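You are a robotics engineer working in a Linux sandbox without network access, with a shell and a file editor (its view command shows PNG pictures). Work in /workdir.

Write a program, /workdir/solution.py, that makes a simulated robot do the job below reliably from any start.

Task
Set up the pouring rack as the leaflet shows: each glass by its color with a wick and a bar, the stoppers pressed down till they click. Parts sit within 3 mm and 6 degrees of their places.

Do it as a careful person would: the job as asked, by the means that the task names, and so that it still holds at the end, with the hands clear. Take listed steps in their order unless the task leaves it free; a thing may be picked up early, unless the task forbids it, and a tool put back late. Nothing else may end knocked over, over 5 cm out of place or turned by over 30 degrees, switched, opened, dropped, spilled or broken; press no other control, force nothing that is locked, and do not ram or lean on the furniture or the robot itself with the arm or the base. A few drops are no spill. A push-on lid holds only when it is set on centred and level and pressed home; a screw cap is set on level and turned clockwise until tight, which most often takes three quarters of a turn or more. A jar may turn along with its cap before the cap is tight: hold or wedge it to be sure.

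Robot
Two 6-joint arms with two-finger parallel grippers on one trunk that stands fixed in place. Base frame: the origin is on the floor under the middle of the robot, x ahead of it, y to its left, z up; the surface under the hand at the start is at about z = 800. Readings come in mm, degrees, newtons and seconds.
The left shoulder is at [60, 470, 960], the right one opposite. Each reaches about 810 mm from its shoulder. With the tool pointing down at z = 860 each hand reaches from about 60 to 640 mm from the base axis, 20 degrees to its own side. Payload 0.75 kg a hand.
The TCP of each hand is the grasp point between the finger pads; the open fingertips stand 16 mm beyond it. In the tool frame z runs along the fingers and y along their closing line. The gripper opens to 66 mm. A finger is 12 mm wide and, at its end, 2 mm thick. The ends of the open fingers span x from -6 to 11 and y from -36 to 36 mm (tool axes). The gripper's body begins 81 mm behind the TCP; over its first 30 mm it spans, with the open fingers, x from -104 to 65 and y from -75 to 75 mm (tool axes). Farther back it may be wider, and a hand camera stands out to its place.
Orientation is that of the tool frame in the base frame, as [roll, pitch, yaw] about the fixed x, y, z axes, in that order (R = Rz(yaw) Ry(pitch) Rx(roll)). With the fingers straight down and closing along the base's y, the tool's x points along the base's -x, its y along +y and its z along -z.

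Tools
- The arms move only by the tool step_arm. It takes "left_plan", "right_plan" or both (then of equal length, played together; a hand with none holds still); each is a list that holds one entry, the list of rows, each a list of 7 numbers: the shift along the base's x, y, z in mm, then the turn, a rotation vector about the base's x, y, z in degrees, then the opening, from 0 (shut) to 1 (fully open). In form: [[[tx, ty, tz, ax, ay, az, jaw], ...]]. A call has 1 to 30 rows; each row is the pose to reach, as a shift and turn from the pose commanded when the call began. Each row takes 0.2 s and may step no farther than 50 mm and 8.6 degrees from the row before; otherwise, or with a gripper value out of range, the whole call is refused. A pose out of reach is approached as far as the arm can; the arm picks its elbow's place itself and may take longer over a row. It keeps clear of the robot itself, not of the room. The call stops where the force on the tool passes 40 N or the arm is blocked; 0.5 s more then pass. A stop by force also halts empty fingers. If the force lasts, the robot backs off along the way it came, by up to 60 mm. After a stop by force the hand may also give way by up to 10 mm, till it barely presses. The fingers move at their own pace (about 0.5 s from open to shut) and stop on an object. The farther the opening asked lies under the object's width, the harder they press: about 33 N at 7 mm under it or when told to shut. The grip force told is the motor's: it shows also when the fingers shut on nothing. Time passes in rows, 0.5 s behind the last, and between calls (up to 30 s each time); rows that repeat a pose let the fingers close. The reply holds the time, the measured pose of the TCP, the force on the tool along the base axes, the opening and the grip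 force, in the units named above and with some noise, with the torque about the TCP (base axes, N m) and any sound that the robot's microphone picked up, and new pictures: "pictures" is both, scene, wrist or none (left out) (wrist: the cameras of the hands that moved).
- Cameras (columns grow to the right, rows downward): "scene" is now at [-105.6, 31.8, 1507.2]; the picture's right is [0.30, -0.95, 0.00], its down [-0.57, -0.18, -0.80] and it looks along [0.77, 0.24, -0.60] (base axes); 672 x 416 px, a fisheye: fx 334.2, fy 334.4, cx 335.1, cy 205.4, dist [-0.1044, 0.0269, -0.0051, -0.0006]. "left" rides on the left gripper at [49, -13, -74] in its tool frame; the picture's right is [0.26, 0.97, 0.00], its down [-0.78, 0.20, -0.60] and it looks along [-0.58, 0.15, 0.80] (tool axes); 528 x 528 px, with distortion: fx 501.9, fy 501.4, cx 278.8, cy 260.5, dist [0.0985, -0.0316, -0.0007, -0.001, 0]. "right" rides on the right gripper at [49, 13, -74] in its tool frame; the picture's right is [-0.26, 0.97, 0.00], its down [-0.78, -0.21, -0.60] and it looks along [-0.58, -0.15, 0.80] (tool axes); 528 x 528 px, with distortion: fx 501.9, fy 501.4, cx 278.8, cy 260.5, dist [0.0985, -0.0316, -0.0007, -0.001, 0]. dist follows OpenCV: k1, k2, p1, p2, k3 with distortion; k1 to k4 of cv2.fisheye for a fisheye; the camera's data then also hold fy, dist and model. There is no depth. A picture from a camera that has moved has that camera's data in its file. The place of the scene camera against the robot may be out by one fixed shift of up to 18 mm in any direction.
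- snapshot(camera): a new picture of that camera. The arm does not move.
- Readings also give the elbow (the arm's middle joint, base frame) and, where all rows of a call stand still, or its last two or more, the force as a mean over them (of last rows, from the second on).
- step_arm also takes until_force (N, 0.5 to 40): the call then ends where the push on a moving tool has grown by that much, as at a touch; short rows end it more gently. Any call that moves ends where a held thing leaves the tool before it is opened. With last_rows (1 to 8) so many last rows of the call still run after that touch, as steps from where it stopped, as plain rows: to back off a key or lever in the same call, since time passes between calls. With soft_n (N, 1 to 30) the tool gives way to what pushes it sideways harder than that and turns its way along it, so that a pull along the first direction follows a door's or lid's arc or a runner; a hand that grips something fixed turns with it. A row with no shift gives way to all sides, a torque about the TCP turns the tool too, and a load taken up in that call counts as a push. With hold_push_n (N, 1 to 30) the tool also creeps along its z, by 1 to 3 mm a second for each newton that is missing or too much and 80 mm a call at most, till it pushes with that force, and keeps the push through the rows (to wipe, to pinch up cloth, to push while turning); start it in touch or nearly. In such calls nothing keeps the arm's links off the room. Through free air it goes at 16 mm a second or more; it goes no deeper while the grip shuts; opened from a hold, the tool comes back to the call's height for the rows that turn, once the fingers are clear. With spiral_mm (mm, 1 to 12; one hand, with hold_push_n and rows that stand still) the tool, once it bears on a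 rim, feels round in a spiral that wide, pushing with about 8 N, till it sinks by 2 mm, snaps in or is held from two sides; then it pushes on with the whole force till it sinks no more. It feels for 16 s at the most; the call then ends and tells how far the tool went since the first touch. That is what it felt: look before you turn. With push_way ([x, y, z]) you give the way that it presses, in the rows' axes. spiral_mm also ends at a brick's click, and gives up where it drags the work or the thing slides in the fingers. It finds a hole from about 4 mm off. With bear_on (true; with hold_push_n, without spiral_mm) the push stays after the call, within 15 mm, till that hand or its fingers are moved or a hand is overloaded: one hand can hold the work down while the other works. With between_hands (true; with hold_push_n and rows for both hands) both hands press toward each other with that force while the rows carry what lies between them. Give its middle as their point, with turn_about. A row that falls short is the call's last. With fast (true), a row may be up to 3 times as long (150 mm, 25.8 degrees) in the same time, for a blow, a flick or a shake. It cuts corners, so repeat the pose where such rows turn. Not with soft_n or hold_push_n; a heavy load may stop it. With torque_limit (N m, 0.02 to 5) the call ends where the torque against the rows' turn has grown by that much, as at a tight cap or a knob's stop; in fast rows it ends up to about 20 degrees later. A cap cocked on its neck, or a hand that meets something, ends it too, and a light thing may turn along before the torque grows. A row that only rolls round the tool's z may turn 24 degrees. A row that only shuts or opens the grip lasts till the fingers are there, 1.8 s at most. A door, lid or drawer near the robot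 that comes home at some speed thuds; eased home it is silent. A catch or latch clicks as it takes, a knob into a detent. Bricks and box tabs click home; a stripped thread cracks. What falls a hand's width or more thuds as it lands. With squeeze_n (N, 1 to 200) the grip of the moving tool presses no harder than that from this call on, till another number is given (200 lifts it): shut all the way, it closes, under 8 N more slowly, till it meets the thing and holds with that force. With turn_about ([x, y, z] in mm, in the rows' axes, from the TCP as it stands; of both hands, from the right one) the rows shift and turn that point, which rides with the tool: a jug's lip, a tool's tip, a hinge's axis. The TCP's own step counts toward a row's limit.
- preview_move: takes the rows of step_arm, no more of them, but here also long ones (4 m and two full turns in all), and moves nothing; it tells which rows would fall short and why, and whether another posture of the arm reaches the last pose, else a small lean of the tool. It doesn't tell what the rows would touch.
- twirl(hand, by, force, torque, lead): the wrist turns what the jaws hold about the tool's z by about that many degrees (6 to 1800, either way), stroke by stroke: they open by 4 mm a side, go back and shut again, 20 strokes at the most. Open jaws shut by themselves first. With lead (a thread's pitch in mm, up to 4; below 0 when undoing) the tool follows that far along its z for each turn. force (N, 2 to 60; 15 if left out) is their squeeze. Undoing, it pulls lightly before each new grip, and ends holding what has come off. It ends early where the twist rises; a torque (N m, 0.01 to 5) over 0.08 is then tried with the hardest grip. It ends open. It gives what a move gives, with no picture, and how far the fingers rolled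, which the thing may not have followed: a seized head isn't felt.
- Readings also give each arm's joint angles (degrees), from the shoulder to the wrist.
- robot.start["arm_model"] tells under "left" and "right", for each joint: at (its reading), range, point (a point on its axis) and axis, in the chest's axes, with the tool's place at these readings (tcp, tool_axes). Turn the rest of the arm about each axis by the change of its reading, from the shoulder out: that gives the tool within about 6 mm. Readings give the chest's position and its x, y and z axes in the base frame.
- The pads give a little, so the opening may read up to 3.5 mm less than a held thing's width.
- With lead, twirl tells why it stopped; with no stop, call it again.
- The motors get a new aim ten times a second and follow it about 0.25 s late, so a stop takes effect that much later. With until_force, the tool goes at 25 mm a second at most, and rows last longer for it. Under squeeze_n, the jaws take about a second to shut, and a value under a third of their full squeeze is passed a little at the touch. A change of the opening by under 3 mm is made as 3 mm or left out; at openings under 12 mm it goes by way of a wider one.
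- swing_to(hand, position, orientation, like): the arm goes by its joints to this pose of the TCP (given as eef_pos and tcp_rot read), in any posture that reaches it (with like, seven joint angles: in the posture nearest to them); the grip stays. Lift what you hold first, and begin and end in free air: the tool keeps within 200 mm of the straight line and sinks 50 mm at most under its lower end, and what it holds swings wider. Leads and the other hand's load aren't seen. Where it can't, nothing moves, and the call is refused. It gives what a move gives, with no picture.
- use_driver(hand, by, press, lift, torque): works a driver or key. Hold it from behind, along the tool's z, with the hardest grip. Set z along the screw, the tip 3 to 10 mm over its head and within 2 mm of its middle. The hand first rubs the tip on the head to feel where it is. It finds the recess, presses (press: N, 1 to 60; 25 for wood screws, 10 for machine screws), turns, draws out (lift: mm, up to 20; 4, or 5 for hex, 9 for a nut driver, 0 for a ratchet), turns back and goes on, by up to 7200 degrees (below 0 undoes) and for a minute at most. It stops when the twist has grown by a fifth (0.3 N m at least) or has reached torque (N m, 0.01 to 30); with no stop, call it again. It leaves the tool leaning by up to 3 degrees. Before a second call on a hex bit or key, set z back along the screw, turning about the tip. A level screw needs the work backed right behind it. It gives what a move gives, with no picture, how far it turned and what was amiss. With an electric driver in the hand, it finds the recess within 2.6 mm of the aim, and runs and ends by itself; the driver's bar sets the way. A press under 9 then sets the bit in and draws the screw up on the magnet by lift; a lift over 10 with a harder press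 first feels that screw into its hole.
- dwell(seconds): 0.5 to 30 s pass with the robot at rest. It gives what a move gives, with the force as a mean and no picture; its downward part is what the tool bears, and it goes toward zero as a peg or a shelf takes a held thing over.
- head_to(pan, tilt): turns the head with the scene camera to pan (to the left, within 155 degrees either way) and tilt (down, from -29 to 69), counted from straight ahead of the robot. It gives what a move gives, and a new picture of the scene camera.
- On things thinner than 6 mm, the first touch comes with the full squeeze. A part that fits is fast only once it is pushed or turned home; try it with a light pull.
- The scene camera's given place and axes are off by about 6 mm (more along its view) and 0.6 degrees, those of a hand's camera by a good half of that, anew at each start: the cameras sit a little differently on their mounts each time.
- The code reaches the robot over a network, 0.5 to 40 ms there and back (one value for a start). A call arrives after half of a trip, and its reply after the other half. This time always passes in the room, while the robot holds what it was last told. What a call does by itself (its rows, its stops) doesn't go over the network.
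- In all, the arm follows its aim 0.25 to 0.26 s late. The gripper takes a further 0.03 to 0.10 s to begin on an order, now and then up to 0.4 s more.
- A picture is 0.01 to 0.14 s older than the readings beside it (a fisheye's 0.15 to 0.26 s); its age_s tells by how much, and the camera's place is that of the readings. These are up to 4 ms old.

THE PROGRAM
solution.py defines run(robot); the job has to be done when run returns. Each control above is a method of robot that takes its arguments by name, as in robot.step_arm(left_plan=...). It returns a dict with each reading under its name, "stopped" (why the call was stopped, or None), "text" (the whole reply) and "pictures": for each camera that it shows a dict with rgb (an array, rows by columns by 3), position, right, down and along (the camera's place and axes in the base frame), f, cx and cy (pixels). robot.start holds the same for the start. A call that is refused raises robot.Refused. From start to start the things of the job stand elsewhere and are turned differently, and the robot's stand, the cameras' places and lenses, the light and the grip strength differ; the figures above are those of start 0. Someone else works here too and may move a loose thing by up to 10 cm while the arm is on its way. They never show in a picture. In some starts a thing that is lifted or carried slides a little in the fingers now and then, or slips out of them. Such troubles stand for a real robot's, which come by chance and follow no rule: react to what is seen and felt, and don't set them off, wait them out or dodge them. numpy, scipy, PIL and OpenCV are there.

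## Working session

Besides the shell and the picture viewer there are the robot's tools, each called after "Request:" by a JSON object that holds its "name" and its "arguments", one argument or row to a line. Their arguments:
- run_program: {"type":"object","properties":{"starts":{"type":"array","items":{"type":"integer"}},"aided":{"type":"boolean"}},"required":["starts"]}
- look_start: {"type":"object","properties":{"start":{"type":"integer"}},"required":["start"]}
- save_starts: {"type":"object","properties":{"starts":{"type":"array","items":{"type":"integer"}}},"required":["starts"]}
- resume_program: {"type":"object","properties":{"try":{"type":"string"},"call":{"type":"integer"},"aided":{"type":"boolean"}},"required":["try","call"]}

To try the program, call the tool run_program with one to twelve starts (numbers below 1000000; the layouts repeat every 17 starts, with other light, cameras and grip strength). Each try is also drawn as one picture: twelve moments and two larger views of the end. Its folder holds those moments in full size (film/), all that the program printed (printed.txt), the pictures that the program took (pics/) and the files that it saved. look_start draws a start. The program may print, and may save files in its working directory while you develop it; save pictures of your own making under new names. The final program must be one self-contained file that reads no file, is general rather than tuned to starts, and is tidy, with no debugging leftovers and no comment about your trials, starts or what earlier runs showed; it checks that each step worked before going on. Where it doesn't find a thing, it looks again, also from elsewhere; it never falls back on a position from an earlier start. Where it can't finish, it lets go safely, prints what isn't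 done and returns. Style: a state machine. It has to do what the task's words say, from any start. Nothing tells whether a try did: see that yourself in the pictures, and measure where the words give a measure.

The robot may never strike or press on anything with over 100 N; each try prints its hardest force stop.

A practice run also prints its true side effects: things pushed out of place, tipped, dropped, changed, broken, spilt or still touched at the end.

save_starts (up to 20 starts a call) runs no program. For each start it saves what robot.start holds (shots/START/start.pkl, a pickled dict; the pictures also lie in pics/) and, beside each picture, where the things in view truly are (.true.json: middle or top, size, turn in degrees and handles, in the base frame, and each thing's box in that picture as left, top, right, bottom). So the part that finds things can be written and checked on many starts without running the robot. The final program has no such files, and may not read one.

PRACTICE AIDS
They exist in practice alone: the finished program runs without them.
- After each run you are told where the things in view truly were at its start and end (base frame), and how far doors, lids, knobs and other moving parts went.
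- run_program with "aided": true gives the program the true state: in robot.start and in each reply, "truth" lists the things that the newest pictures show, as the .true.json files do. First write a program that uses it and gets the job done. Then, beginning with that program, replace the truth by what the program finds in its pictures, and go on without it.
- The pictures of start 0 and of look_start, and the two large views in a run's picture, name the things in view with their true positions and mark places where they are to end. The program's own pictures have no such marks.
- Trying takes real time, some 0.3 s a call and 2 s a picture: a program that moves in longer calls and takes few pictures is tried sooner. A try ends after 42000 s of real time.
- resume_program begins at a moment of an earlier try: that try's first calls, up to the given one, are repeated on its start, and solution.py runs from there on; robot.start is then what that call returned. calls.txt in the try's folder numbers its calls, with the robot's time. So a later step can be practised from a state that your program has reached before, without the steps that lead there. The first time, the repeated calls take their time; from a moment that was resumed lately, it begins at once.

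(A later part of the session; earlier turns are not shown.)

```bash
cd /workdir && cat src/30_vision* src/40_arm*
```

```text
# ------------------------------------------------------------------------------------ vision

def camera_pose(picture):
    u, _, vt = np.linalg.svd(np.c_[picture["right"], picture["down"], picture["along"]])
    return pose(picture["position"], u @ vt)


def sample(image, pixels):
    """The image at pixels (rows, columns, 2)."""
    return cv2.remap(image, pixels.astype(np.float32), None, cv2.INTER_LINEAR, borderMode=cv2.BORDER_REPLICATE)


class Lens:
    """A camera, and the shapes (with poses in its axes) that ride in front of it."""

    def __init__(self, picture, riders=()):
        self.riders, self.size = riders, np.array(picture["rgb"].shape[1::-1])
        self.focal = np.array([picture["f"], picture["fy"]])
        self.middle = np.array([picture["cx"], picture["cy"]])
        self.dist, self.fisheye = np.array(picture["dist"]), picture["model"] == "fisheye"

    def pixels(self, points):
        """Where points given in its axes appear."""
        x, y, z = np.moveaxis(points, -1, 0)
        x, y, k = x / np.maximum(z, 1), y / np.maximum(z, 1), self.dist
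        r2 = x * x + y * y + 1e-12
        if self.fisheye:
            angle = np.arctan(r2 ** 0.5)
            scale = angle * np.polyval([*k[::-1], 1], angle ** 2) / r2 ** 0.5
            return np.stack([x * scale, y * scale], -1) * self.focal + self.middle
        scale = np.polyval([k[4], k[1], k[0], 1], np.minimum(r2, 1.5))
        bent = [x * scale + 2 * k[2] * x * y + k[3] * (r2 + 2 * x * x),
                y * scale + 2 * k[3] * x * y + k[2] * (r2 + 2 * y * y)]
        return np.stack(bent, -1) * self.focal + self.middle

    def shows(self, cameras, points, things=(), border=4):
        """Which points it shows from each of some poses, unhidden by the riders and the things."""
        local = apply(inv(cameras), points)
        pixels = self.pixels(local)
        shown = ((pixels > border) & (pixels < self.size - 1 - border)).all(-1)
        points, eyes = np.broadcast_arrays(points, cameras[..., None, :3, 3])
        for group, targets, origins, margin in ((self.riders, local, 0 * local, 0.6), (things, points, eyes, -0.2)):
            for shape, T in group:
                shown[shown] = ~shape.hides(apply(inv(T), targets[shown]), apply(inv(T), origins[shown]), margin)
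        return shown


class View(Lens):
    """A picture and the true pose of its camera."""

    def __init__(self, picture, camera, riders=()):
        super().__init__(picture, riders)
        self.pose = camera
        self.rgb = cv2.GaussianBlur(picture["rgb"].astype(np.float32), (0, 0), 0.7)
        self.shade = np.log(self.rgb + 25)
        self.light = cv2.GaussianBlur(self.rgb.mean(-1), (0, 0), 5) + 25
        self.grain = max(float(np.median(norm(self.shade[2:] - self.shade[:-2], axis=-1))), 0.015)

    def project(self, points):
        return self.pixels((points - self.pose[:3, 3]) @ self.pose[:3, :3])

    def outline(self, shape, T, things):
        edges = shape.outline(apply(inv(T), self.pose[None, :3, 3])[0])
        return edges[self.shows(self.pose, apply(T, edges[:, :3]), things)]

    def colours(self, points, things):
        """The colours of those points that it shows."""
        pixels = self.project(points[self.shows(self.pose, points, things)]).round().astype(int)
        return self.rgb[pixels[:, 1], pixels[:, 0]]

    def ridge(self, points, aside, things):
        """Of those points of a line that it shows from the side, which differ in colour from what lies around."""
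        across = np.cross(unit(points[-1] - points[0]), unit(points[0] - self.pose[:3, 3]))
        points = points[self.shows(self.pose, points, things) & (norm(across) > 0.18)]
        across = aside * unit(across)
        left, middle, right = (self.shade[tuple(np.clip(self.project(points + side * across), 0, self.size - 1)
                                                .round().astype(int).T[::-1])] for side in (-1, 0, 1))
        contrast = np.minimum(norm(middle - left, axis=1), norm(middle - right, axis=1))
        return contrast > np.maximum(0.15, 1.5 * norm(left - right, axis=1))

    def profiles(self, edges, T, offsets):
        """The contrast across each edge at offsets (px) from it, and how far it moves as T is twisted."""
        pixels = self.project(apply(T, edges[:, :3]))
        along = unit(self.project(apply(T, edges[:, :3] + 0.05 * edges[:, 3:])) - pixels)
        across = np.c_[along[:, 1], -along[:, 0]]
        moved = self.project(apply(T @ twist(0.01 * np.eye(6)), edges[:, :3])) - pixels
        grid = pixels[:, None] + offsets[:, None] * across[:, None]
        steps = [sample(self.rgb, grid + (aside * along + across)[:, None])
                 - sample(self.rgb, grid + (aside * along - across)[:, None]) for aside in (-2, 0, 2)]
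        contrast = norm(np.mean(steps, 0), axis=-1) - 0.7 * norm(np.std(steps, 0), axis=-1)
        noise = 3 * self.grain * sample(self.light, pixels[:, None])
        return np.maximum(contrast, 0) / noise, (moved * across).sum(-1).T / 0.01


class Fit:
    """The pose at which a shape's edges match those in some views.

    `prior` is the covariance of the guess. `matched` is the share of the visible edges that were
    found, `worst` that share in the view where it is least. Neighbouring points of an edge err
    alike, so they count as no more than so many `clues`.
    """

    def __init__(self, shape, guess, prior, views, things=(), clues=np.inf):
        self.pose, self.guess, self.views, self.clues = guess, guess, views, clues
        self.covariance, self.firmness = prior, inv(prior)
        self.matched = self.worst = 0.0
        for stage in (self.search, self.refine):
            self.edges = [view.outline(shape, self.pose, things) for view in views]
            if sum(map(len, self.edges)) < 10:
                return
            stage()

    def profiles(self, offsets, every=1):
        pairs = [view.profiles(edges[::every], self.pose, offsets)
                 for view, edges in zip(self.views, self.edges) if len(edges)]
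        return (np.vstack(column) for column in zip(*pairs))

    def search(self):
        """Narrows a cloud of trial poses down on the best match."""
        draws = np.random.default_rng(0).normal(size=(3000, 6))
        cloud, offsets = self.covariance * 1.7, np.arange(-50.0, 51)
        for _ in range(6):
            contrast, slopes = self.profiles(offsets, sum(map(len, self.edges)) // 200 + 1)
            trials = draws @ np.linalg.cholesky(cloud).T
            shifts = trials @ slopes.T
            blur = np.clip(shifts.std() / 6, 0.7, 4)
            reward = cv2.GaussianBlur(contrast ** 2 / (1 + contrast ** 2), (0, 1), blur)
            scores = reward[np.arange(len(reward)), np.clip(np.rint(shifts) + 50, 0, 100).astype(int)].mean(1)
            strayed = untwist(inv(self.guess) @ self.pose) + trials
            best = trials[np.argsort(np.log(scores + 1e-6) - 0.008 * (strayed @ self.firmness * strayed).sum(1))[-30:]]
            self.pose = self.pose @ twist(best[-8:].mean(0))
            cloud = np.cov(best.T) + 0.1 * cloud

    def refine(self):
        offsets = np.arange(-5, 5.1, 0.5)
        for window in (2.5, 2.0, 1.5, 1.5):
            contrast, slopes = self.profiles(offsets)
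            before, peak, after = contrast[:, :-2], contrast[:, 1:-1], contrast[:, 2:]
            weighted = np.sqrt(peak) * (peak >= np.maximum(before, after)) * np.exp(-0.5 * (offsets[1:-1] / window) ** 2)
            pick = np.arange(len(peak)), weighted.argmax(1)
            before, peak, after = before[pick], peak[pick], after[pick]
            found = offsets[1:-1][pick[1]] + 0.25 * np.clip((before - after) / (before - 2 * peak + after - 1e-6), -1, 1)
            trust = peak ** 2 / (1 + peak ** 2) * (weighted[pick] > 0)
            strayed, step = untwist(inv(self.guess) @ self.pose), np.zeros(6)
            for _ in range(5):
                misses = found - slopes @ step
                weights = trust * min(1, self.clues / len(trust)) / (1 + (misses / (0.4 * window)) ** 2) ** 2
                self.covariance = inv(slopes.T * weights @ slopes + self.firmness)
                step = self.covariance @ (slopes.T @ (weights * found) - self.firmness @ strayed)
            self.pose = self.pose @ twist(step)
        hits = (abs(misses) < 1.2) & (trust > 0.35)
        by_view = np.split(hits, np.cumsum([len(edges) for edges in self.edges]))
        self.matched, self.worst = hits.mean(), min(some.mean() for some in by_view if len(some) > 4)


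def scan(view, shape, levels, centre, reach, yaws, rest=np.eye(4), step=2.0, count=1):
    """Scores and poses, best first, at which the shape's outline from above matches the view.

    The search covers a square that reaches so far from `centre`, with the shape resting on each of the levels.
    """
    face = shape.outline(apply(inv(rest), 1e5 * Z[None])[0])
    points, ways = apply(rest, face[:, :3]), face[:, 3:] @ rest[:3, :3].T
    height = points[(norm(points[:, :2], axis=1) + 0.01 * points[:, 2]).argmax(), 2]
    points, ways = (rows[abs(points[:, 2] - height) < 6] for rows in (points, ways))
    rim = int(norm(points[:, :2], axis=1).max() / step) + 2
    cells = int(reach / step)
    offsets = np.arange(-cells - rim, cells + rim + 1) * step
    ground = np.stack(np.meshgrid(centre[0] + offsets, centre[1] + offsets, 0.0, indexing="ij"), -1)[:, :, 0]
    trials, scores = list(itertools.product(levels, yaws)), []
    for level in levels:
        pixels = view.project(ground + (level + height) * Z)
        flat = sample(view.shade, pixels)
        slope = (cv2.Sobel(flat, cv2.CV_32F, 0, 1) + 1j * cv2.Sobel(flat, cv2.CV_32F, 1, 0)) / 4
        field = (slope ** 2).sum(-1) / ((abs(slope) ** 2).sum(-1) + (4 * view.grain) ** 2)
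        field *= ((pixels > 3) & (pixels < view.size - 4)).all(-1)
        field = cv2.GaussianBlur(np.dstack([field.real, field.imag]).astype(np.float32), (0, 0), 0.6)
        for yaw in yaws:
            R = about(Z, yaw)
            i, j = np.rint((points @ R.T)[:, :2] / step + rim).astype(int).T
            doubled = 2 * np.radians(heading(ways @ R.T) + 90)
            stencil = np.zeros((2 * rim + 1, 2 * rim + 1, 2), np.float32)
            np.add.at(stencil, (i, j), np.c_[np.cos(doubled), np.sin(doubled)] / len(points))
            scores.append(cv2.matchTemplate(field, stencil, cv2.TM_CCORR))
    best, which, poses = np.max(scores, 0), np.argmax(scores, 0), []
    for _ in range(count):
        i, j = np.unravel_index(best.argmax(), best.shape)
        level, yaw = trials[which[i, j]]
        poses.append((best[i, j], upright(ground[i + rim, j + rim] + level * Z, yaw) @ rest))
        cv2.circle(best, (int(j), int(i)), int(0.7 * rim), -1.0, -1)
    return poses


# -------------------------------------------------------------------------------------- arms

class Kinematics:
    """An arm as its motors read it. With all joints at zero it points straight up."""

    def __init__(self, model, chest):
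        points = np.array(model["point"]) + chest
        self.shoulder = points[1]
        upper = points[3] - points[1]
        self.upper = norm(upper)
        self.crank = np.degrees(np.arctan2(norm(upper[:2]), upper[2])) - model["at"][1]
        self.fore = norm(points[5] - points[3])
        self.hand = norm(np.array(model["tcp"]) + chest - points[5])

    def frames(self, q):
        """Joint axes, elbow, wrist and tool pose."""
        waist = about(Z, q[..., 0])
        fore = waist @ about(Y, q[..., 1] + q[..., 2])
        rolled = fore @ about(Z, q[..., 3])
        tool = rolled @ about(Y, q[..., 4]) @ about(Z, q[..., 5])
        elbow = self.shoulder + self.upper * (waist @ about(Y, q[..., 1] + self.crank))[..., 2]
        wrist = elbow + self.fore * fore[..., 2]
        axes = np.stack([waist[..., 2], waist[..., 1], waist[..., 1],
                         fore[..., 2], rolled[..., 1], tool[..., 2]], -2)
        return axes, elbow, wrist, pose(wrist + self.hand * tool[..., 2], tool)

    def forward(self, q):
        return self.frames(q)[3]

    def inverse(self, T):
        """Joints for tool poses; beyond its reach the arm comes out stretched."""
        d = T[..., :3, 3] - self.hand * T[..., :3, 2] - self.shoulder
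        out, up = norm(d[..., :2], axis=-1), d[..., 2]
        cosine = (out ** 2 + up ** 2 - self.upper ** 2 - self.fore ** 2) / (2 * self.upper * self.fore)
        bend = np.arccos(np.clip(cosine, -1, 1))
        raised = np.arctan2(out, up) - np.arctan2(self.fore * np.sin(bend), self.upper + self.fore * np.cos(bend))
        waist, shoulder, elbow = heading(d), np.degrees(raised) - self.crank, np.degrees(bend) + self.crank
        M = np.swapaxes(about(Z, waist) @ about(Y, shoulder + elbow), -1, -2) @ T[..., :3, :3]
        return np.stack([waist, shoulder, elbow, heading(M[..., :2, 2]), tilt(M),
                         np.degrees(np.arctan2(M[..., 2, 1], -M[..., 2, 0]))], -1)

    def sinking(self, q):
        """Per mm that the wrist sinks, how it moves outward by the elbow alone and by the shoulder alone."""
        axes, elbow, wrist, _ = self.frames(q)
        ways = [unit(np.cross(axes[..., 1, :], wrist - pivot)) for pivot in (elbow, self.shoulder)]
        return [way / np.maximum(-way[..., 2:], 0.3) * [1, 1, 0] for way in ways]

    def way_down(self, q):
        """Per mm of height, whence the tool comes down with all its main joints turning forward."""
        by_elbow, by_shoulder = self.sinking(q)
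        share = np.minimum(0.5, 0.4 / norm(by_elbow - by_shoulder, axis=-1, keepdims=True))
        return Z - share * by_elbow - (1 - share) * by_shoulder - 0.12 * about(Z, q[..., 0])[..., 1]

    def torques(self, q, force):
        """Torques (N m) about the joints of a force on the tool."""
        axes, elbow, wrist, tool = self.frames(q)
        levers = tool[:3, 3] - [self.shoulder, self.shoulder, elbow, wrist, wrist, wrist]
        return (axes * np.cross(levers, force)).sum(-1) / 1000

    def gravity(self, q):
        """Rough torques (N m) of the arm's weight about its joints."""
        axes, elbow, wrist, tool = self.frames(q)
        masses = [(1, 0.8, 0.3 * self.shoulder + 0.7 * elbow), (2, 0.63, 0.45 * elbow + 0.55 * wrist),
                  (5, 0.72, apply(tool, np.array([[-12.0, 0, -115]]))[..., 0, :])]
        pivots = [self.shoulder, self.shoulder, elbow, wrist, wrist, wrist]
        torques = np.zeros(q.shape)
        for last, mass, centre in masses:
            for j in range(1, last + 1):
                moment = np.cross(centre - pivots[j], -9.81e-3 * mass * Z)
                torques[..., j] += (axes[..., j, :] * moment).sum(-1)
        return torques


class Calibration:
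    """Where the tool and its camera truly are, learnt from pictures of the rack.

    The parameters are the arm's stand (6), joint offsets (6), give per N m (6) and camera mount (6).
    """

    SPREAD = np.array([12, 12, 3, .3, .3, 1.5, .1, 2, 2, 2, 2, 2,
                       .01, .15, .2, .5, .5, .01, 3, 3, 3, .35, .35, .35])
    UNEXPLAINED = np.diag([.2, .2, .2, .05, .05, .05]) ** 2

    def __init__(self, kinematics, mount):
        self.kin, self.nominal_mount = kinematics, mount
        self.params = np.zeros(24)
        self.sightings = []

    def stand(self, params):
        return pose(self.kin.shoulder) @ twist(params[..., :6]) @ pose(-self.kin.shoulder)

    def flex(self, q, params):
        return params[..., 6:12] + params[..., 12:18] * self.kin.gravity(q)

    def tool(self, q, params=None):
        params = self.params if params is None else params
        return self.stand(params) @ self.kin.forward(q + self.flex(q, params))

    def mount(self, params=None):
        return self.nominal_mount @ twist((self.params if params is None else params)[..., 18:])

    def joints(self, T):
        """The readings at which the tool truly is at T."""
        q = true = self.kin.inverse(inv(self.stand(self.params)) @ T)
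        for _ in range(2):
            q = true - self.flex(q, self.params)
        return q

    def add(self, q, known, seen, covariance):
        """Learns from a thing at a known pose that the camera saw at `seen` (camera axes) at the readings q."""
        self.sightings.append((q, known, inv(seen), inv(np.linalg.cholesky(covariance + self.UNEXPLAINED))))
        q, known, unseen, weight = (np.array(column) for column in zip(*self.sightings))
        for _ in range(3):
            trials = (self.params + np.vstack([np.zeros(24), 1e-3 * np.eye(24)]))[:, None]
            errors = untwist(unseen @ inv(self.tool(q, trials) @ self.mount(trials)) @ known)
            errors = np.einsum("nij,tnj->tni", weight, errors)
            misfit = (errors[0] ** 2).sum(-1, keepdims=True)
            errors *= (1 + misfit / max(25, 4 * np.median(misfit))) ** -0.5
            slope = (errors[1:] - errors[0]).reshape(24, -1) / 1e-3
            normal = slope @ slope.T + np.diag(self.SPREAD ** -2)
            self.params = self.params - np.linalg.solve(
                normal, slope @ errors[0].ravel() + self.params * self.SPREAD ** -2)


class Trouble(Exception):
    """A step did not go as planned."""


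class Arm:
    """Moves one arm to true poses, making up for its sag and for most of the friction in its joints."""

    LOWEST = np.array([-168, -98, 27, -150, 15, -171])
    HIGHEST = np.array([168, 66, 160, 150, 121, 171])
    EASE = np.array([5, 4, 9, 20, 5, 4])
    PACE = np.array([4, 4, 5, 7, 6, 8])
    SAG = np.array([0, 0.16, 0.2, 0.4, 0.4, 0])
    FRICTION = np.array([0.12, 0.05, 0.3, 0.15, 0.15, 0.25])
    FRICTION_PER_LOAD = np.array([0, 0.09, 0, 0, 0, 0])
    TOUCH = 3.5

    def __init__(self, robot, side):
        self.robot, self.side = robot, side
        model, chest = robot.start["arm_model"][side], np.array(robot.start["chest position"])
        tool = pose(model["tcp"] + chest, Rotation.from_matrix(np.transpose(model["tool_axes"])).as_matrix())
        self.picture = robot.start["pictures"][side]
        self.kin = Kinematics(model, chest)
        self.cal = Calibration(self.kin, inv(tool) @ camera_pose(self.picture))
        self.parking = pose(self.kin.shoulder * [1, 0.92, 1] + [170, 0, 140], pointing(180, 0))
        self.play, self.opening = np.zeros(6), FULL_OPENING
        self.part = self.hold = self.taken = None
        self.sounds, self.unopposed = [], 2.0
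        self.read(robot.start)

    def read(self, reply):
        R = Rotation.from_euler("xyz", reply[self.side + "_tcp_rot"], degrees=True).as_matrix()
        self.q = self.kin.inverse(pose(reply[self.side + "_eef_pos"], R))
        self.width = reply[self.side + "_grip_width"]
        self.force = reply.get(self.side + "_mean force", reply[self.side + "_wrist_force"])[2]
        if reply.get("heard"):
            self.sounds.append(reply["heard"])

    @property
    def tool(self):
        return self.cal.tool(self.q)

    @property
    def load(self):
        """The shape that it holds, if any, with its pose in the tool frame."""
        return [(self.part.shape, self.hold)] if self.part else []

    @property
    def riders(self):
        """What its camera has in front of it."""
        back = inv(self.cal.mount())
        return [(shape, back @ T) for shape, T in [(fingers(round(self.width)), np.eye(4)), *self.load]]

    @property
    def push(self):
        """How much harder it bears down than on its last way down through free air."""
        return self.force - self.unopposed

    def strain(self, q):
        """How near postures are to the ends of the joints' ranges; infinite beyond them."""
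        room = np.minimum(q - self.LOWEST, self.HIGHEST - q) / self.EASE
        return np.where(room < 0, np.inf, 1.5 * np.exp(-abs(room))).sum(-1)

    def aim(self, q, push=0.0):
        """The pose to command for the joints to get to q from the side that they come from, and to push down there."""
        torque = self.kin.gravity(q)
        friction = self.FRICTION + self.FRICTION_PER_LOAD * abs(torque)
        torque = torque + self.kin.torques(q, push * Z)
        return self.kin.forward(q - self.SAG * torque + friction * self.play)

    def command(self, rows, rest=2, **how):
        rows = [[*map(float, row), self.opening / FULL_OPENING] for row in [*rows, *[rows[-1]] * rest]]
        try:
            reply = self.robot.step_arm(**{self.side + "_plan": [rows]}, **how)
        except self.robot.Refused as refusal:
            raise Trouble(f"a move of the {self.side} arm was refused: {refusal}") from None
        self.read(reply)
        if reply["stopped"] and "spiral_mm" not in how:
            raise Trouble(f"the {self.side} arm stopped: {reply['stopped']}")

    def follow(self, path, turning=True, push=0.0):
        """Goes through a list of joint readings; without `turning` by shifts alone, which are more exact."""
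        aims, previous = [self.aim(self.q)], self.q
        for done, q in enumerate(path, 1):
            self.play = np.clip(self.play + (q - previous) / 0.1, -1, 1)
            aim, previous = self.aim(q, push * done / len(path)), q
            if not turning:
                aim = shifted(aims[0], (aim - aims[0])[:3] @ [0, 0, -self.kin.hand, 1])
            aims.extend(line(aims[-1], aim, 48, 8.3))
        for first in range(0, len(aims) - 1, 20):
            origin, poses = aims[first], np.array(aims[first + 1:first + 21])
            rows = np.c_[poses[:, :3, 3] - origin[:3, 3], rotvec(poses[:, :3, :3] @ origin[:3, :3].T)]
            self.command(rows.round(4), rest=2 * (first + 21 >= len(aims)))

    def straight(self, *stops, step=10.0):
        """The joint readings along straight lines from one of some tool poses to the next."""
        return [q for a, b in zip(stops, stops[1:]) for q in self.cal.joints(line(a, b, step))]

    def swing(self, start, end):
        """The joint readings along a gently started and ended move from one posture to another."""
        count = int(1.3 * (abs(end - start) / self.PACE).max()) + 1
        return start + (end - start) * (1 - np.cos(np.pi * np.arange(1, count + 1) / count))[:, None] / 2

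    def raised(self, T, height):
        """Tool poses so much higher, drawn toward the shoulder as far as the arm's reach demands."""
        T = shifted(T, np.multiply.outer(height, Z))
        wrist = T[..., :3, 3] - self.kin.hand * T[..., :3, 2] - self.cal.stand(self.cal.params)[:3] @ [*self.kin.shoulder, 1]
        out = wrist * [1, 1, 0]
        excess = norm(out, axis=-1) - np.sqrt((self.kin.upper + self.kin.fore - 9) ** 2 - wrist[..., 2] ** 2)
        return shifted(T, -np.maximum(excess, 0)[..., None] * unit(out))

    def rise(self, height):
        self.follow(self.straight(self.tool, self.raised(self.tool, height)))

    def off(self, point, target):
        """The way from a point of the tool frame to a target."""
        return target - apply(self.tool, point[None])[0]

    def edge_on(self, shift):
        """Makes as much of a small shift as takes neither shoulder nor elbow back, where friction would hold them."""
        out, sink = about(Z, self.q[0])[:, 0], max(-shift[2], 0)
        allowed = np.clip(shift @ out, *(sink * way @ out for way in self.kin.sinking(self.q)))
        shift = np.r_[shift[:2], -sink] + (allowed - shift @ out) * out
        self.follow(self.straight(self.tool, shifted(self.tool, shift), step=8), turning=False)

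    def close_in(self, point, target, R, height):
        """Brings a point of the tool frame down on a target from so high above it, with the tool's axes at R.

        It stops short where it touches something.
        """
        T = pose(target - R @ point, R)
        way = self.kin.way_down(self.cal.joints(T))
        top = shifted(T, height * way)
        self.follow(self.straight(self.tool, shifted(top, 6 * Z), top, shifted(T, 0.6 * height * way)))
        self.unopposed = min(self.force, self.unopposed + 1.5)
        for share in (0.3, 0.12, 0):
            if self.push < self.TOUCH:
                self.edge_on(self.off(point, target + share * height * way))

    def lower(self, point, target):
        """Takes a point of the tool frame down to a target in short steps, or till it touches something."""
        height = -self.off(point, target)[2]
        for aim in np.linspace(height, 0, int(max(height, 0) / 4.5) + 2)[1:]:
            if self.push < self.TOUCH:
                self.edge_on(self.off(point, target + aim * Z))

    def press(self, most, done):
        """Pushes down ever harder till done() or with so many N."""
        for _ in range(most // 2):
            if not done() and self.push < most:
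                self.follow([self.q] * 2, push=4)

    def feel_in(self, width):
        """Feels round for the hole whose rim the part bears on."""
        self.command([np.zeros(6)], hold_push_n=8, spiral_mm=width, push_way=[0, 0, -1])

    def let_up(self):
        for _ in range(3):
            if self.push > 3:
                self.follow([self.q] * 2, push=-self.push)

    def grip(self, opening):
        if opening != self.opening:
            self.opening = opening
            self.command([np.zeros(6)])

    def look(self):
        self.picture = self.robot.snapshot(camera=self.side)["pictures"][self.side]
        view = View(self.picture, self.tool @ self.cal.mount(), self.riders[:1])
        if self.part:
            self.check_hold(view)
            view.riders = self.riders
        return view

    def check_hold(self, view):
        """Finds how the part sits in the fingers. It counts as slid or swung only where that fits clearly better."""
        best, taken = 0.5, self.taken
        for slide, swing, handicap in ((0.6, 1.2, 0), (3, 3, 0.12), (8, 15, 0.22)):
            prior = doubt([slide, 0.3, slide, 0.5, swing, 0.7], inv(taken) @ pose(FINGERTIPS - 6 * Z))
            fit = Fit(self.part.shape, self.tool @ taken, prior, [view], clues=30)
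            if fit.matched - handicap > best and (not handicap or len(fit.edges[0]) > 25):
                best, self.hold = fit.matched - handicap, inv(self.tool) @ fit.pose
                self.taken = self.hold if handicap else taken

    def held(self, point):
        """Where a point of the held part is in the tool frame."""
        return apply(self.hold, point[None])[0]
```

```bash
cd /workdir && cat src/50_bench* src/55_find*
```

```text
# ------------------------------------------------------------------------------------- the bench

class Part:
    """A part where it was last seen, and the place in the rack that it fills, if any."""

    def __init__(self, kind, T):
        self.kind, self.shape, self.pose = kind, kind.shape, T
        self.colour = self.seat = self.place = None
        self.held = False

    @property
    def centre(self):
        return apply(self.pose, self.shape.centre[None])[0]

    def __str__(self):
        return f"{self.seat + ' ' if self.seat else ''}{self.kind.name}"


class Place:
    """Where a part belongs, in the rack's frame, and the place that it rests on."""

    def __init__(self, kind, seat, height, below=None):
        self.kind, self.seat, self.below = kind, seat, below
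        self.local = upright([*SEATS.get(seat, (0, 0)), RACK_FLOOR + height], 90)
        self.part = None

    def under(self, kind):
        """The place of that kind in its seat, at or below it."""
        return self if self.kind is kind else self.below.under(kind)

    def __str__(self):
        return f"{self.kind.name} of the {self.seat} seat" if self.seat else self.kind.name


def leaflet_steps():
    """The places that each of the leaflet's steps fills."""
    steps, below = [], {}
    for kind, height in ((GLASS, 0), (WICK, GLASS_FLOOR), (BAR, RIM - BAR_FEET),
                         (STOPPER, RIM - BAR_FEET + BAR_HEIGHT)):
        below = {seat: Place(kind, seat, height, below.get(seat)) for seat in SEATS}
        steps.append(list(below.values()))
    return steps + [[Place(MARKER, None, 0)]]


class Bench:
    """What is known to stand on the table."""

    def __init__(self):
        self.rack = self.leaflet = None
        self.mats, self.parts, self.lost, self.dots = [], [], [], {}
        self.written_off = Counter()

    def missing(self):
        """How many parts of each kind are still to be found."""
        return Counter({kind: kind.count for kind in KINDS}) - Counter(part.kind for part in self.parts) - self.written_off

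    def loose(self):
        return [part for part in self.parts if not part.place and not part.held]

    def lose(self, part):
        self.parts.remove(part)
        self.lost.append(part)

    def on_rack(self, part):
        return self.level(apply(part.pose, part.shape.skin)).max() == TABLE + RACK_TOP

    def solids(self, *but):
        """The shapes, with poses, that may hide something."""
        things = [(part.shape, part.pose) for part in self.parts if part not in but and not part.held]
        if self.rack is not None and RACK not in but:
            things.append((RACK, self.rack))
        return things + [(HOLDER, mat @ HOLDER_ON_MAT) for mat in self.mats[1:]]

    def obstacles(self, *but):
        things = [(UNSEEN if self.missing() else TABLETOP, pose(TABLE * Z)), *self.solids(*but)]
        return things + [(MAT, mat) for mat in self.mats] + [(BACKGROUND, self.leaflet)] * (self.leaflet is not None)

    def level(self, points):
        """The height of the table, mat or rack under some points."""
        points = points * [1, 1, 0] + (TABLE + 4) * Z
        slabs = [(RACK, self.rack, RACK_TOP), *((MAT, mat, MAT_THICKNESS) for mat in self.mats)]
        return TABLE + np.max([top * (shape.distance(apply(inv(T), points)) < 0) for shape, T, top in slabs], 0)

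    def rested(self, part):
        """The pose to grip a part at: not sunk in what it rests on, and if it lies and is round, with y level."""
        skin, lying = apply(part.pose, part.shape.skin), part.kind.round and 10 < tilt(part.pose) < 170
        sunk = np.clip((self.level(skin) - skin[:, 2]).max() - 0.6, 0, 4) * (not self.on_rack(part))
        return shifted(part.pose, sunk * Z) @ upright(np.zeros(3), heading(part.pose[2, :2]) * lying)

    def free_spots(self, part):
        """Flat spots on and between the mats, and the room round each."""
        corners = np.vstack([apply(mat, MAT.solids[0].corners) for mat in self.mats])
        spots = np.mgrid[200:650:10, -700:700:10, TABLE + 4:TABLE + 5].reshape(3, -1).T
        spots = spots[Hull(corners + (corners - corners.mean(0)) * [0, 0, 9]).distance(spots) < -22]
        spots[:, 2] = self.level(spots)
        radius = norm(part.shape.skin[:, :2], axis=1).max()
        rim = about(Z, np.arange(0, 360, 30))[..., 0] * (radius + 8)
        spots = spots[(self.level((spots[:, None] + rim).reshape(-1, 3)).reshape(-1, 12) == spots[:, 2:]).all(1)]
        room = np.min([shape.distance(apply(inv(T), spots + 10 * Z)) for shape, T in self.solids(part)], 0) - radius
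        free = (room > 14) & (spots[:, 2] < TABLE + RACK_TOP)
        return spots[free], room[free]


def crowding(tools, bodies, things):
    """How close some shapes on the tool come to the things at each tool pose; infinite where it is too close.

    Each body is a shape, its pose in the tool frame and the least gap that it needs.
    """
    costs, poses = np.zeros(tools.shape[:-2]).ravel(), tools.reshape(-1, 4, 4)
    for (shape, T, least), (other, where) in itertools.product(bodies, things):
        left = np.flatnonzero(np.isfinite(costs))
        room = (shape.gap(inv(where) @ poses[left] @ T, other, least + 15) - least) / 3.5
        costs[left] += np.where(room < 0, np.inf, 2 * np.exp(-abs(room)) - 2 * np.exp(-15 / 3.5))
    return costs.reshape(tools.shape[:-2])


# ------------------------------------------------------------------------------- finding things

def find_rack(view, centre, reach, yaws, levels=(TABLE,), spread=(4, 4, 8, 0.1, 0.1, 3)):
    guess = scan(view, RACK, levels, centre, reach, yaws, step=3)[0][1]
    return Fit(RACK, guess, doubt(spread), [view])


def find_mat(view, centre):
    """The mat near a point: roughly by its green, then by its edges."""
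    ground = np.moveaxis(np.mgrid[-280:281:5, -340:341:5, 0:1], 0, -1)[:, :, 0] + [*centre, TABLE]
    red, green, _ = np.moveaxis(sample(view.shade, view.project(ground)), -1, 0)
    share = cv2.blur(np.clip(green - red, -0.1, 0.1), (64, 41))[20:-20, 32:-32]
    centre = ground[20:-20, 32:-32][np.unravel_index(share.argmax(), share.shape)]
    return Fit(MAT, scan(view, MAT, [TABLE], centre, 21, range(-20, 21, 2), step=3)[0][1],
               doubt([4, 4, 0.1, 0.1, 0.1, 2]), [view])


def unsure(kind, T, shift, lean, turn, pivot=None):
    """The covariance of a resting part that may be off by a shift, and lean or be turned about a point of it."""
    frame = pose(kind.shape.centre if pivot is None else pivot, T[:3, :3].T)
    return doubt([shift, shift, min(shift, 3), lean, lean, 0 if kind.round and tilt(T) < 10 else turn], frame)


def showing(views, shape, T, things, share=0.5):
    return [view for view in views if view.shows(view.pose, apply(T, shape.skin[::3]), things).mean() > share]


def colour(views, points, things):
    colours = np.vstack([view.colours(points, things) for view in views])
    return np.median(colours, 0) if len(colours) else np.full(3, np.nan)


def hints(bench, views, kind, rests):
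    """Poses, best first, at which the views may show a part of this kind on the table, a mat or the rack."""
    found, height = [], TABLE + MAT_THICKNESS
    for view, rest in itertools.product(views, rests):
        eye, axis = view.pose[:3, 3], view.pose[:3, 2]
        yaws = np.arange(0, 360 if 45 < tilt(rest) < 135 else 1 if kind.round else 180, 7.5)
        centre = eye + axis * (height + 25 - eye[2]) / min(axis[2], -0.5)
        for score, T in scan(view, kind.shape, [height], centre, 180, yaws, rest, count=8):
            sight = apply(T, kind.shape.centre[None])[0] - eye
            for level in set(bench.level(ring(T[:3, 3], 8, 5)[:, :3])):
                at = shifted(T, sight * (level - height) / sight[2])
                behind = BACKGROUND.distance(apply(inv(bench.leaflet), at[None, :3, 3] + 5 * Z))[0] < -5
                if not behind and (not kind.tint or kind.tint(*colour([view], apply(at, kind.swatch), ()))):
                    found.append((score, at))
    return [T for _, T in sorted(found, key=lambda hint: -hint[0])]


def merit(bench, kind, fit, things):
    """How well a fit shows such a part.

    A wick has to differ from what is on either side of it. A stopper has to be red all over, and
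    not sunk in what it rests on. The marker's edges are faint, but its stick is redder than its plate.
    """
    if not fit.matched or kind in (GLASS, BAR):
        return fit.matched
    stick = apply(fit.pose, np.outer(np.arange(12, 90, 3), Z))
    if kind is WICK:
        ridge = np.concatenate([view.ridge(stick, 4, things) for view in fit.views])
        return fit.matched - max(0.6 - ridge.sum() / (len(ridge) + 3), 0)
    swatch = apply(fit.pose, kind.swatch)
    if kind is MARKER:
        wood, plate = (colour(fit.views, points, things) + 5 for points in (stick[:12], swatch))
        return fit.matched + 0.12 - 0.25 * (wood[0] / wood[2] < 1.1 * plate[0] / plate[2])
    colours = np.vstack([view.colours(swatch, things) for view in fit.views])
    sunk = bench.level(fit.pose[None, :3, 3])[0] - apply(fit.pose, kind.shape.skin)[:, 2].min()
    red = kind.tint(*colours.T).sum() / (len(colours) + 1)
    return fit.matched + red - 0.85 - 0.03 * np.clip(sunk - 1.5, 0, 3) - 0.08 * (tilt(fit.pose) > 135)


def best_fit(bench, kind, T, views, things):
    """The best match near a pose and its merit, allowing for a glass that leans and a stopper that has fallen over."""
    for _ in range(1 + (kind is STOPPER)):
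        guesses = [(T, unsure(kind, T, 3, 5, 5))]
        if kind is GLASS:
            guesses.append((T, unsure(kind, T, 3, 12, 5, RIM * Z)))
        if kind is STOPPER:
            centre = apply(T, kind.shape.centre[None])[0]
            for rest, yaw in itertools.product(kind.rests, range(0, 360, 45)):
                if yaw == 0 or rest is kind.rests[1]:
                    guess = upright(centre - 7.7 * Z, yaw) @ rest
                    guesses.append((guess, unsure(kind, guess, 3, 3, 15)))
        fits = [Fit(kind.shape, guess, prior, views, things) for guess, prior in guesses]
        T = max(fits, key=lambda fit: merit(bench, kind, fit, things)).pose
    fit = Fit(kind.shape, T, unsure(kind, T, 1.5, 3, 5), views, things)
    return fit.pose, merit(bench, kind, fit, things) * (len(showing(views, kind.shape, fit.pose, things)) > 1)


def discover(bench, views, kind, rests):
    """Adds to the bench such missing parts of a kind as the views show: clear ones at once, then the best of the rest."""
    tried, doubtful = [], []

    def vacant(T, overlap):
        return all(kind.shape.gap(inv(where) @ T[None], shape, 5)[0] > -overlap
                   and norm(apply(where, shape.centre[None]) - apply(T, kind.shape.centre[None])) > 13
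                   for shape, where in bench.solids())

    def accept(T):
        if bench.missing()[kind] and vacant(T, 3.5):
            part = Part(kind, T)
            part.colour = colour(views, apply(T, kind.swatch), bench.solids()) if kind is GLASS else None
            bench.parts.append(part)

    for T in [part.pose for part in bench.lost if part.kind is kind] + hints(bench, views, kind, rests):
        if not bench.missing()[kind] or len(tried) > 40:
            break
        if any(norm((T - other)[:3, 3]) < 7 and T[:3, 2] @ other[:3, 2] > 0.9 for other in tried):
            continue
        if vacant(T, 6) and len(seen := showing(views, kind.shape, T, bench.solids())) > 1:
            tried.append(T)
            T, sure = best_fit(bench, kind, T, seen, bench.solids())
            if sure > 0.76:
                accept(T)
            elif sure > 0.62:
                doubtful.append((sure, T))
    for _, T in sorted(doubtful, key=lambda pair: -pair[0]):
        accept(T)


def take_stock(bench, views, fallen=False):
    """Brings the bench's loose parts up to date with some views; tells whether any had moved.

    Stoppers may always have fallen over, other parts once they are lost or if `fallen` says so.
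    """
    moved = False
    for part in bench.loose():
        things, before = bench.solids(part), part.pose
        if seen := showing(views, part.shape, before, things, 0.7):
            fit = Fit(part.shape, before, unsure(part.kind, before, 3, 3, 4), seen, things)
            if fit.worst < 0.3 or fit.matched < 0.5 and len(seen) > 1 and part.kind is not MARKER:
                bench.lose(part)
                moved = True
            elif len(seen) > 1:
                part.pose = fit.pose
                moved |= norm(apply(fit.pose - before, part.shape.centre[None])) > 6
    for kind in bench.missing():
        discover(bench, views, kind, kind.rests[:1])
    for kind in bench.missing():
        if fallen or kind is STOPPER or any(part.kind is kind for part in bench.lost):
            discover(bench, views, kind, kind.rests[1:])
    glasses = [part for part in bench.parts if part.kind is GLASS and not part.seat]
    seats = [seat for seat in SEATS if all(part.seat != seat for part in bench.parts)]
    if glasses:
        hues, dots = (np.diff(np.log(np.array(colours) + 10)) for colours in
                      ([glass.colour for glass in glasses], [bench.dots[seat] for seat in seats]))
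        for i, j in zip(*linear_sum_assignment(norm(hues[:, None] - dots, axis=-1) ** 2)):
            glasses[i].seat = seats[j]
    return moved
```

```bash
cd /workdir && cat src/60_plan*
```

```text
# ---------------------------------------------------------------------------------- planning

class Move:
    """One carry: an arm takes a part by a grip and sets it down at a pose, which may be a place in the rack."""

    def __init__(self, arm, part, grip, turn, to, place):
        self.arm, self.part, self.grip, self.turn, self.to, self.place = arm, part, grip, turn, to, place
        self.attempts = 0


class Planner:
    """Chooses grips, ways and viewpoints that are within the arms' reach and clear of the things."""

    RELAY = 2.5

    def __init__(self, bench, arms):
        self.bench, self.arms = bench, arms
        self.setbacks = Counter()

    def rate(self, arm, part, T, holds, grip):
        """The cost of having the part at T, for each of its like turns and each of some tool poses in its frame."""
        tools = (T @ part.kind.turns)[:, None] @ holds
        q = arm.cal.joints(tools)
        slant = arm.kin.way_down(q) * 18
        costs = np.maximum(arm.strain(q), arm.strain(arm.cal.joints(shifted(tools, slant + 45 * Z))))
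        things, left = self.bench.obstacles(part), np.isfinite(costs)
        costs[left] += 0.2 * crowding(tools[left], [(fingers(round(grip.width)), np.eye(4), 0.3)], things)
        bodies = [(HAND, np.eye(4), 7), (fingers(round(grip.opening)), np.eye(4), 1.2)]
        for share, height in ((0, 0), (1, 0), (0.3, 0), (0.6, 0), (1, 25), (0, 35)):
            left = np.isfinite(costs)
            passed = shifted(tools, share * slant + height * Z)[left]
            costs[left] += 0.28 * crowding(passed, bodies, [(part.shape, T), *things])
        return costs

    def table(self, part, T):
        """The costs of having the part at T, by arm, like turn and grip."""
        grips = part.kind.grips
        costs = np.zeros((len(self.arms), len(part.kind.turns), len(grips)))
        for opening in {grip.opening for grip in grips}:
            which = [i for i, grip in enumerate(grips) if grip.opening == opening]
            for row, arm in zip(costs, self.arms):
                row[:, which] = self.rate(arm, part, T, np.array([grips[i].pose for i in which]), grips[which[0]])
        return costs

    def source(self, part):
        part.pose = self.bench.rested(part)
        setbacks = [[self.setbacks[part, arm, grip] for grip in part.kind.grips] for arm in self.arms]
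        return self.table(part, part.pose) + np.array(setbacks)[:, None]

    def target(self, part, place):
        faults = [[grip.fault + self.setbacks[place, arm, grip] for grip in part.kind.grips] for arm in self.arms]
        return self.table(part, self.bench.rack @ place.local).min(1) + faults

    def relays(self, part):
        """Poses to put a part down at on its way: first those that both arms reach, then roomy ones."""
        spots, room = self.bench.free_spots(part)
        reach = np.array([norm((spots - arm.kin.shoulder)[:, :2], axis=1) for arm in self.arms])
        near = reach[np.argmin([norm(part.centre - arm.kin.shoulder) for arm in self.arms])]
        for costs in (reach.max(0) - np.minimum(room, 50), abs(near - 430) / 3 - np.minimum(room, 110)):
            for _ in range(min(4, len(spots))):
                spot = spots[costs.argmin()]
                costs = costs + 1e3 * (norm(spots - spot, axis=1) < 35)
                for rest in part.kind.rests[:1 + (tilt(part.pose) > 25)]:
                    spun = part.kind.round and tilt(rest) < 45
                    for yaw in range(0, 1 if spun else 360 if tilt(rest) > 45 else 180, 45):
                        yield upright(spot, yaw) @ rest

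    def first_move(self, part, source, targets):
        """The first move on the cheapest way to one of some places (with their costs), by relays if need be."""
        stops = [(self.bench.rack @ place.local, place, costs, 0.0) for place, costs in targets]
        if min((source.min(1) + costs).min() for _, costs in targets) > self.RELAY + 3:
            relays = [(T, self.table(part, T).min(1)) for T in self.relays(part)]
            for _ in range(2):
                onward = np.min([costs + rest for _, _, costs, rest in stops], 0)
                stops += [(T, None, costs, (costs + onward).min() + self.RELAY) for T, costs in relays]
        totals = np.array([source + costs[:, None] + rest for _, _, costs, rest in stops])
        stop, arm, turn, grip = np.unravel_index(totals.argmin(), totals.shape)
        if np.isfinite(totals.min()):
            return Move(self.arms[arm], part, part.kind.grips[grip], part.kind.turns[turn], *stops[stop][:2])

    def next_move(self, parts, places):
        """A move toward filling one of the places with one of the parts; the hardest places come first."""
        sources = [self.source(part) for part in parts]
        targets = [self.target(parts[0], place) for place in places]
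        costs = np.array([[min((source.min(1) + target).min(), 2 * self.RELAY + source.min() + target.min(), 50)
                           if part.seat in (None, place.seat) else 1e3 for target, place in zip(targets, places)]
                          for source, part in zip(sources, parts)])
        pairs = zip(*linear_sum_assignment(costs))
        for i, j in sorted(pairs, key=lambda pair: sources[pair[0]].min() - 0.5 * min(targets[pair[1]].min(), 9)):
            if move := self.first_move(parts[i], sources[i], [(places[j], targets[j])]):
                return move

    def aside(self, part):
        """A move that takes a part out of the way."""
        source = self.source(part)
        for T in reversed(list(self.relays(part))):
            totals = source + self.table(part, T).min(1)[:, None]
            arm, turn, grip = np.unravel_index(totals.argmin(), totals.shape)
            if np.isfinite(totals.min()) and norm(T[:3, 3] - part.pose[:3, 3]) > 50:
                return Move(self.arms[arm], part, part.kind.grips[grip], part.kind.turns[turn], T, None)

    def clearing(self, parts, places):
        """A move that takes aside the part that keeps all of some parts from their places."""
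        for other in sorted(self.bench.loose(), key=lambda other: min(norm(other.centre - part.centre) for part in parts)):
            other.held = True
            helps = other not in parts and self.next_move(parts, places)
            other.held = False
            if helps and (move := self.aside(other)):
                return move

    def like_turn(self, move, T):
        """Of the poses like T, the best one at which to set down the part as it is held; or None."""
        costs = self.rate(move.arm, move.part, T, inv(move.arm.hold)[None], move.grip)[:, 0]
        return T @ move.part.kind.turns[costs.argmin()] if np.isfinite(costs.min()) else None

    def bodies(self, arm, least):
        shapes = [(HAND, np.eye(4)), (fingers(round(arm.width)), np.eye(4)), *arm.load]
        return [(shape, T, least) for shape, T in shapes]

    def unease(self, arm, tools, least):
        """The cost of tool poses in free air."""
        costs = arm.strain(arm.cal.joints(tools))
        left = np.isfinite(costs)
        costs[left] += 0.5 * crowding(tools[left], self.bodies(arm, least), self.bench.obstacles())
        return costs

    def way(self, arm, T):
        """Joint readings that lead straight up, over the things and straight down to a tool pose; or None."""
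        things, heights = self.bench.obstacles(), np.array([0, 30, 60, 100, 150, 210.0])
        ups, downs = (np.array([end, *arm.raised(end, heights[1:])]) for end in (arm.tool, T))
        for i, j in sorted(itertools.product(range(len(heights)), repeat=2), key=lambda pair: heights[list(pair)].sum()):
            start, end = arm.cal.joints(ups[i]), arm.cal.joints(downs[j])
            tools = arm.cal.tool(np.linspace(start, end, int(abs(end - start).max() / 1.5) + 2))
            far = np.min([norm(tools[:, :3, 3] - stop[:3, 3], axis=1) for stop in (arm.tool, T)], 0) > 70
            if all(np.isfinite(crowding(poses, self.bodies(arm, least), things)).all()
                   for poses, least in ((tools[far], 24), (tools[~far], 8))):
                return [*arm.straight(*ups[:i + 1], step=16), *arm.swing(start, end),
                        *arm.straight(*downs[j::-1], step=16)]

    def vantages(self, arm, around, points, things):
        """Two tool poses above `around` that show some points well, from different sides; the nearer one last."""
        offsets = np.mgrid[-44:45:22, -44:45:22, 25:126:25].reshape(3, -1).T
        tools = shifted(around, offsets)
        costs = self.unease(arm, tools, 9) + norm(offsets, axis=1) / 45
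        tools, costs = tools[np.isfinite(costs)], costs[np.isfinite(costs)]
        if len(tools) < 2:
            return []
        cameras, points = tools @ arm.cal.mount(), points[::len(points) // 50 + 1]
        shown = Lens(arm.picture, arm.riders).shows(cameras, points, things, border=25).mean(1)
        costs += 6 * (1 - shown / max(shown.max(), 0.01))
        sights = unit(cameras[:, :3, 3] - points.mean(0))
        parallax = np.degrees(norm(sights[:, None] - sights, axis=-1))
        pairs = 1.3 * costs + costs[:, None] + 4 * np.exp(-(parallax / 13) ** 2)
        return tools[list(np.unravel_index(pairs.argmin(), pairs.shape))]

    def outlooks(self, arm, aim, distances, leans):
        """Tool poses that have a point in the upper, free half of the picture; their postures and costs."""
        distance, lean, azimuth = np.array(list(itertools.product(distances, leans, range(0, 360, 15)))).T
        R, camera = pointing(azimuth, lean), arm.cal.mount()
        tools = pose(aim - np.einsum("nij,nj->ni", R, apply(camera, np.outer(distance, [0, -0.17, 1]))), R)
        costs = self.unease(arm, tools, 20)
        left = np.isfinite(costs)
        return tools[left], arm.cal.joints(tools[left]), costs[left]

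    def rack_views(self, arm, count):
        """Postures, as unlike as may be, from which the arm sees the rack; in a handy order."""
        aim = self.bench.rack[:3, 3] + RACK_TOP * Z
        _, q, costs = self.outlooks(arm, aim, (210, 250, 300), (-20, -5, 10, 25, 40))
        q, chosen = q[costs < max(2, np.median(costs))], [arm.q]
        for _ in range(count):
            chosen.append(q[norm((q[:, None] - chosen) / [1, 1, 1, 1.3, 1, 3], axis=-1).min(1).argmax()])
        return in_order(arm, chosen[1:])

    def tour(self, arm, spots, distance):
        """Tool poses from which all that stands on these spots is seen three times."""
        aims = spots[np.linspace(0, len(spots) - 1, 14).astype(int)]
        outlooks = [self.outlooks(arm, aim, (distance, distance + 50), (0, 18, 35)) for aim in aims]
        tools, q, costs = map(np.concatenate, zip(*outlooks))
        cameras, points = tools @ arm.cal.mount(), np.vstack([spots, spots + 90 * Z])
        shown = Lens(arm.picture, arm.riders).shows(cameras, points, border=25)
        shown &= norm(points - cameras[:, None, :3, 3], axis=-1) < distance + 100
        shown = shown.reshape(len(q), 2, -1)
        shown = np.c_[shown[:, 0], shown.all(1)]
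        wanted, chosen = np.full(len(points), 3), []
        while len(q) and len(chosen) < 14:
            gains = shown @ np.maximum(wanted, 0) ** 2 / (1 + 0.15 * costs)
            best = gains.argmax()
            if gains[best] < 0.06 * len(points):
                break
            chosen.append(q[best])
            wanted -= shown[best]
            shown[norm(cameras[:, :3, 3] - cameras[best, :3, 3], axis=1) < 50] = False
        return [arm.cal.tool(posture) for posture in in_order(arm, chosen)]


def in_order(arm, postures):
    """The postures, each followed by the nearest of those left."""
    ordered, left = [arm.q], list(postures)
    while left:
        ordered.append(left.pop(np.argmin([(abs(q - ordered[-1]) / arm.PACE).max() for q in left])))
    return np.array(ordered[1:])
```

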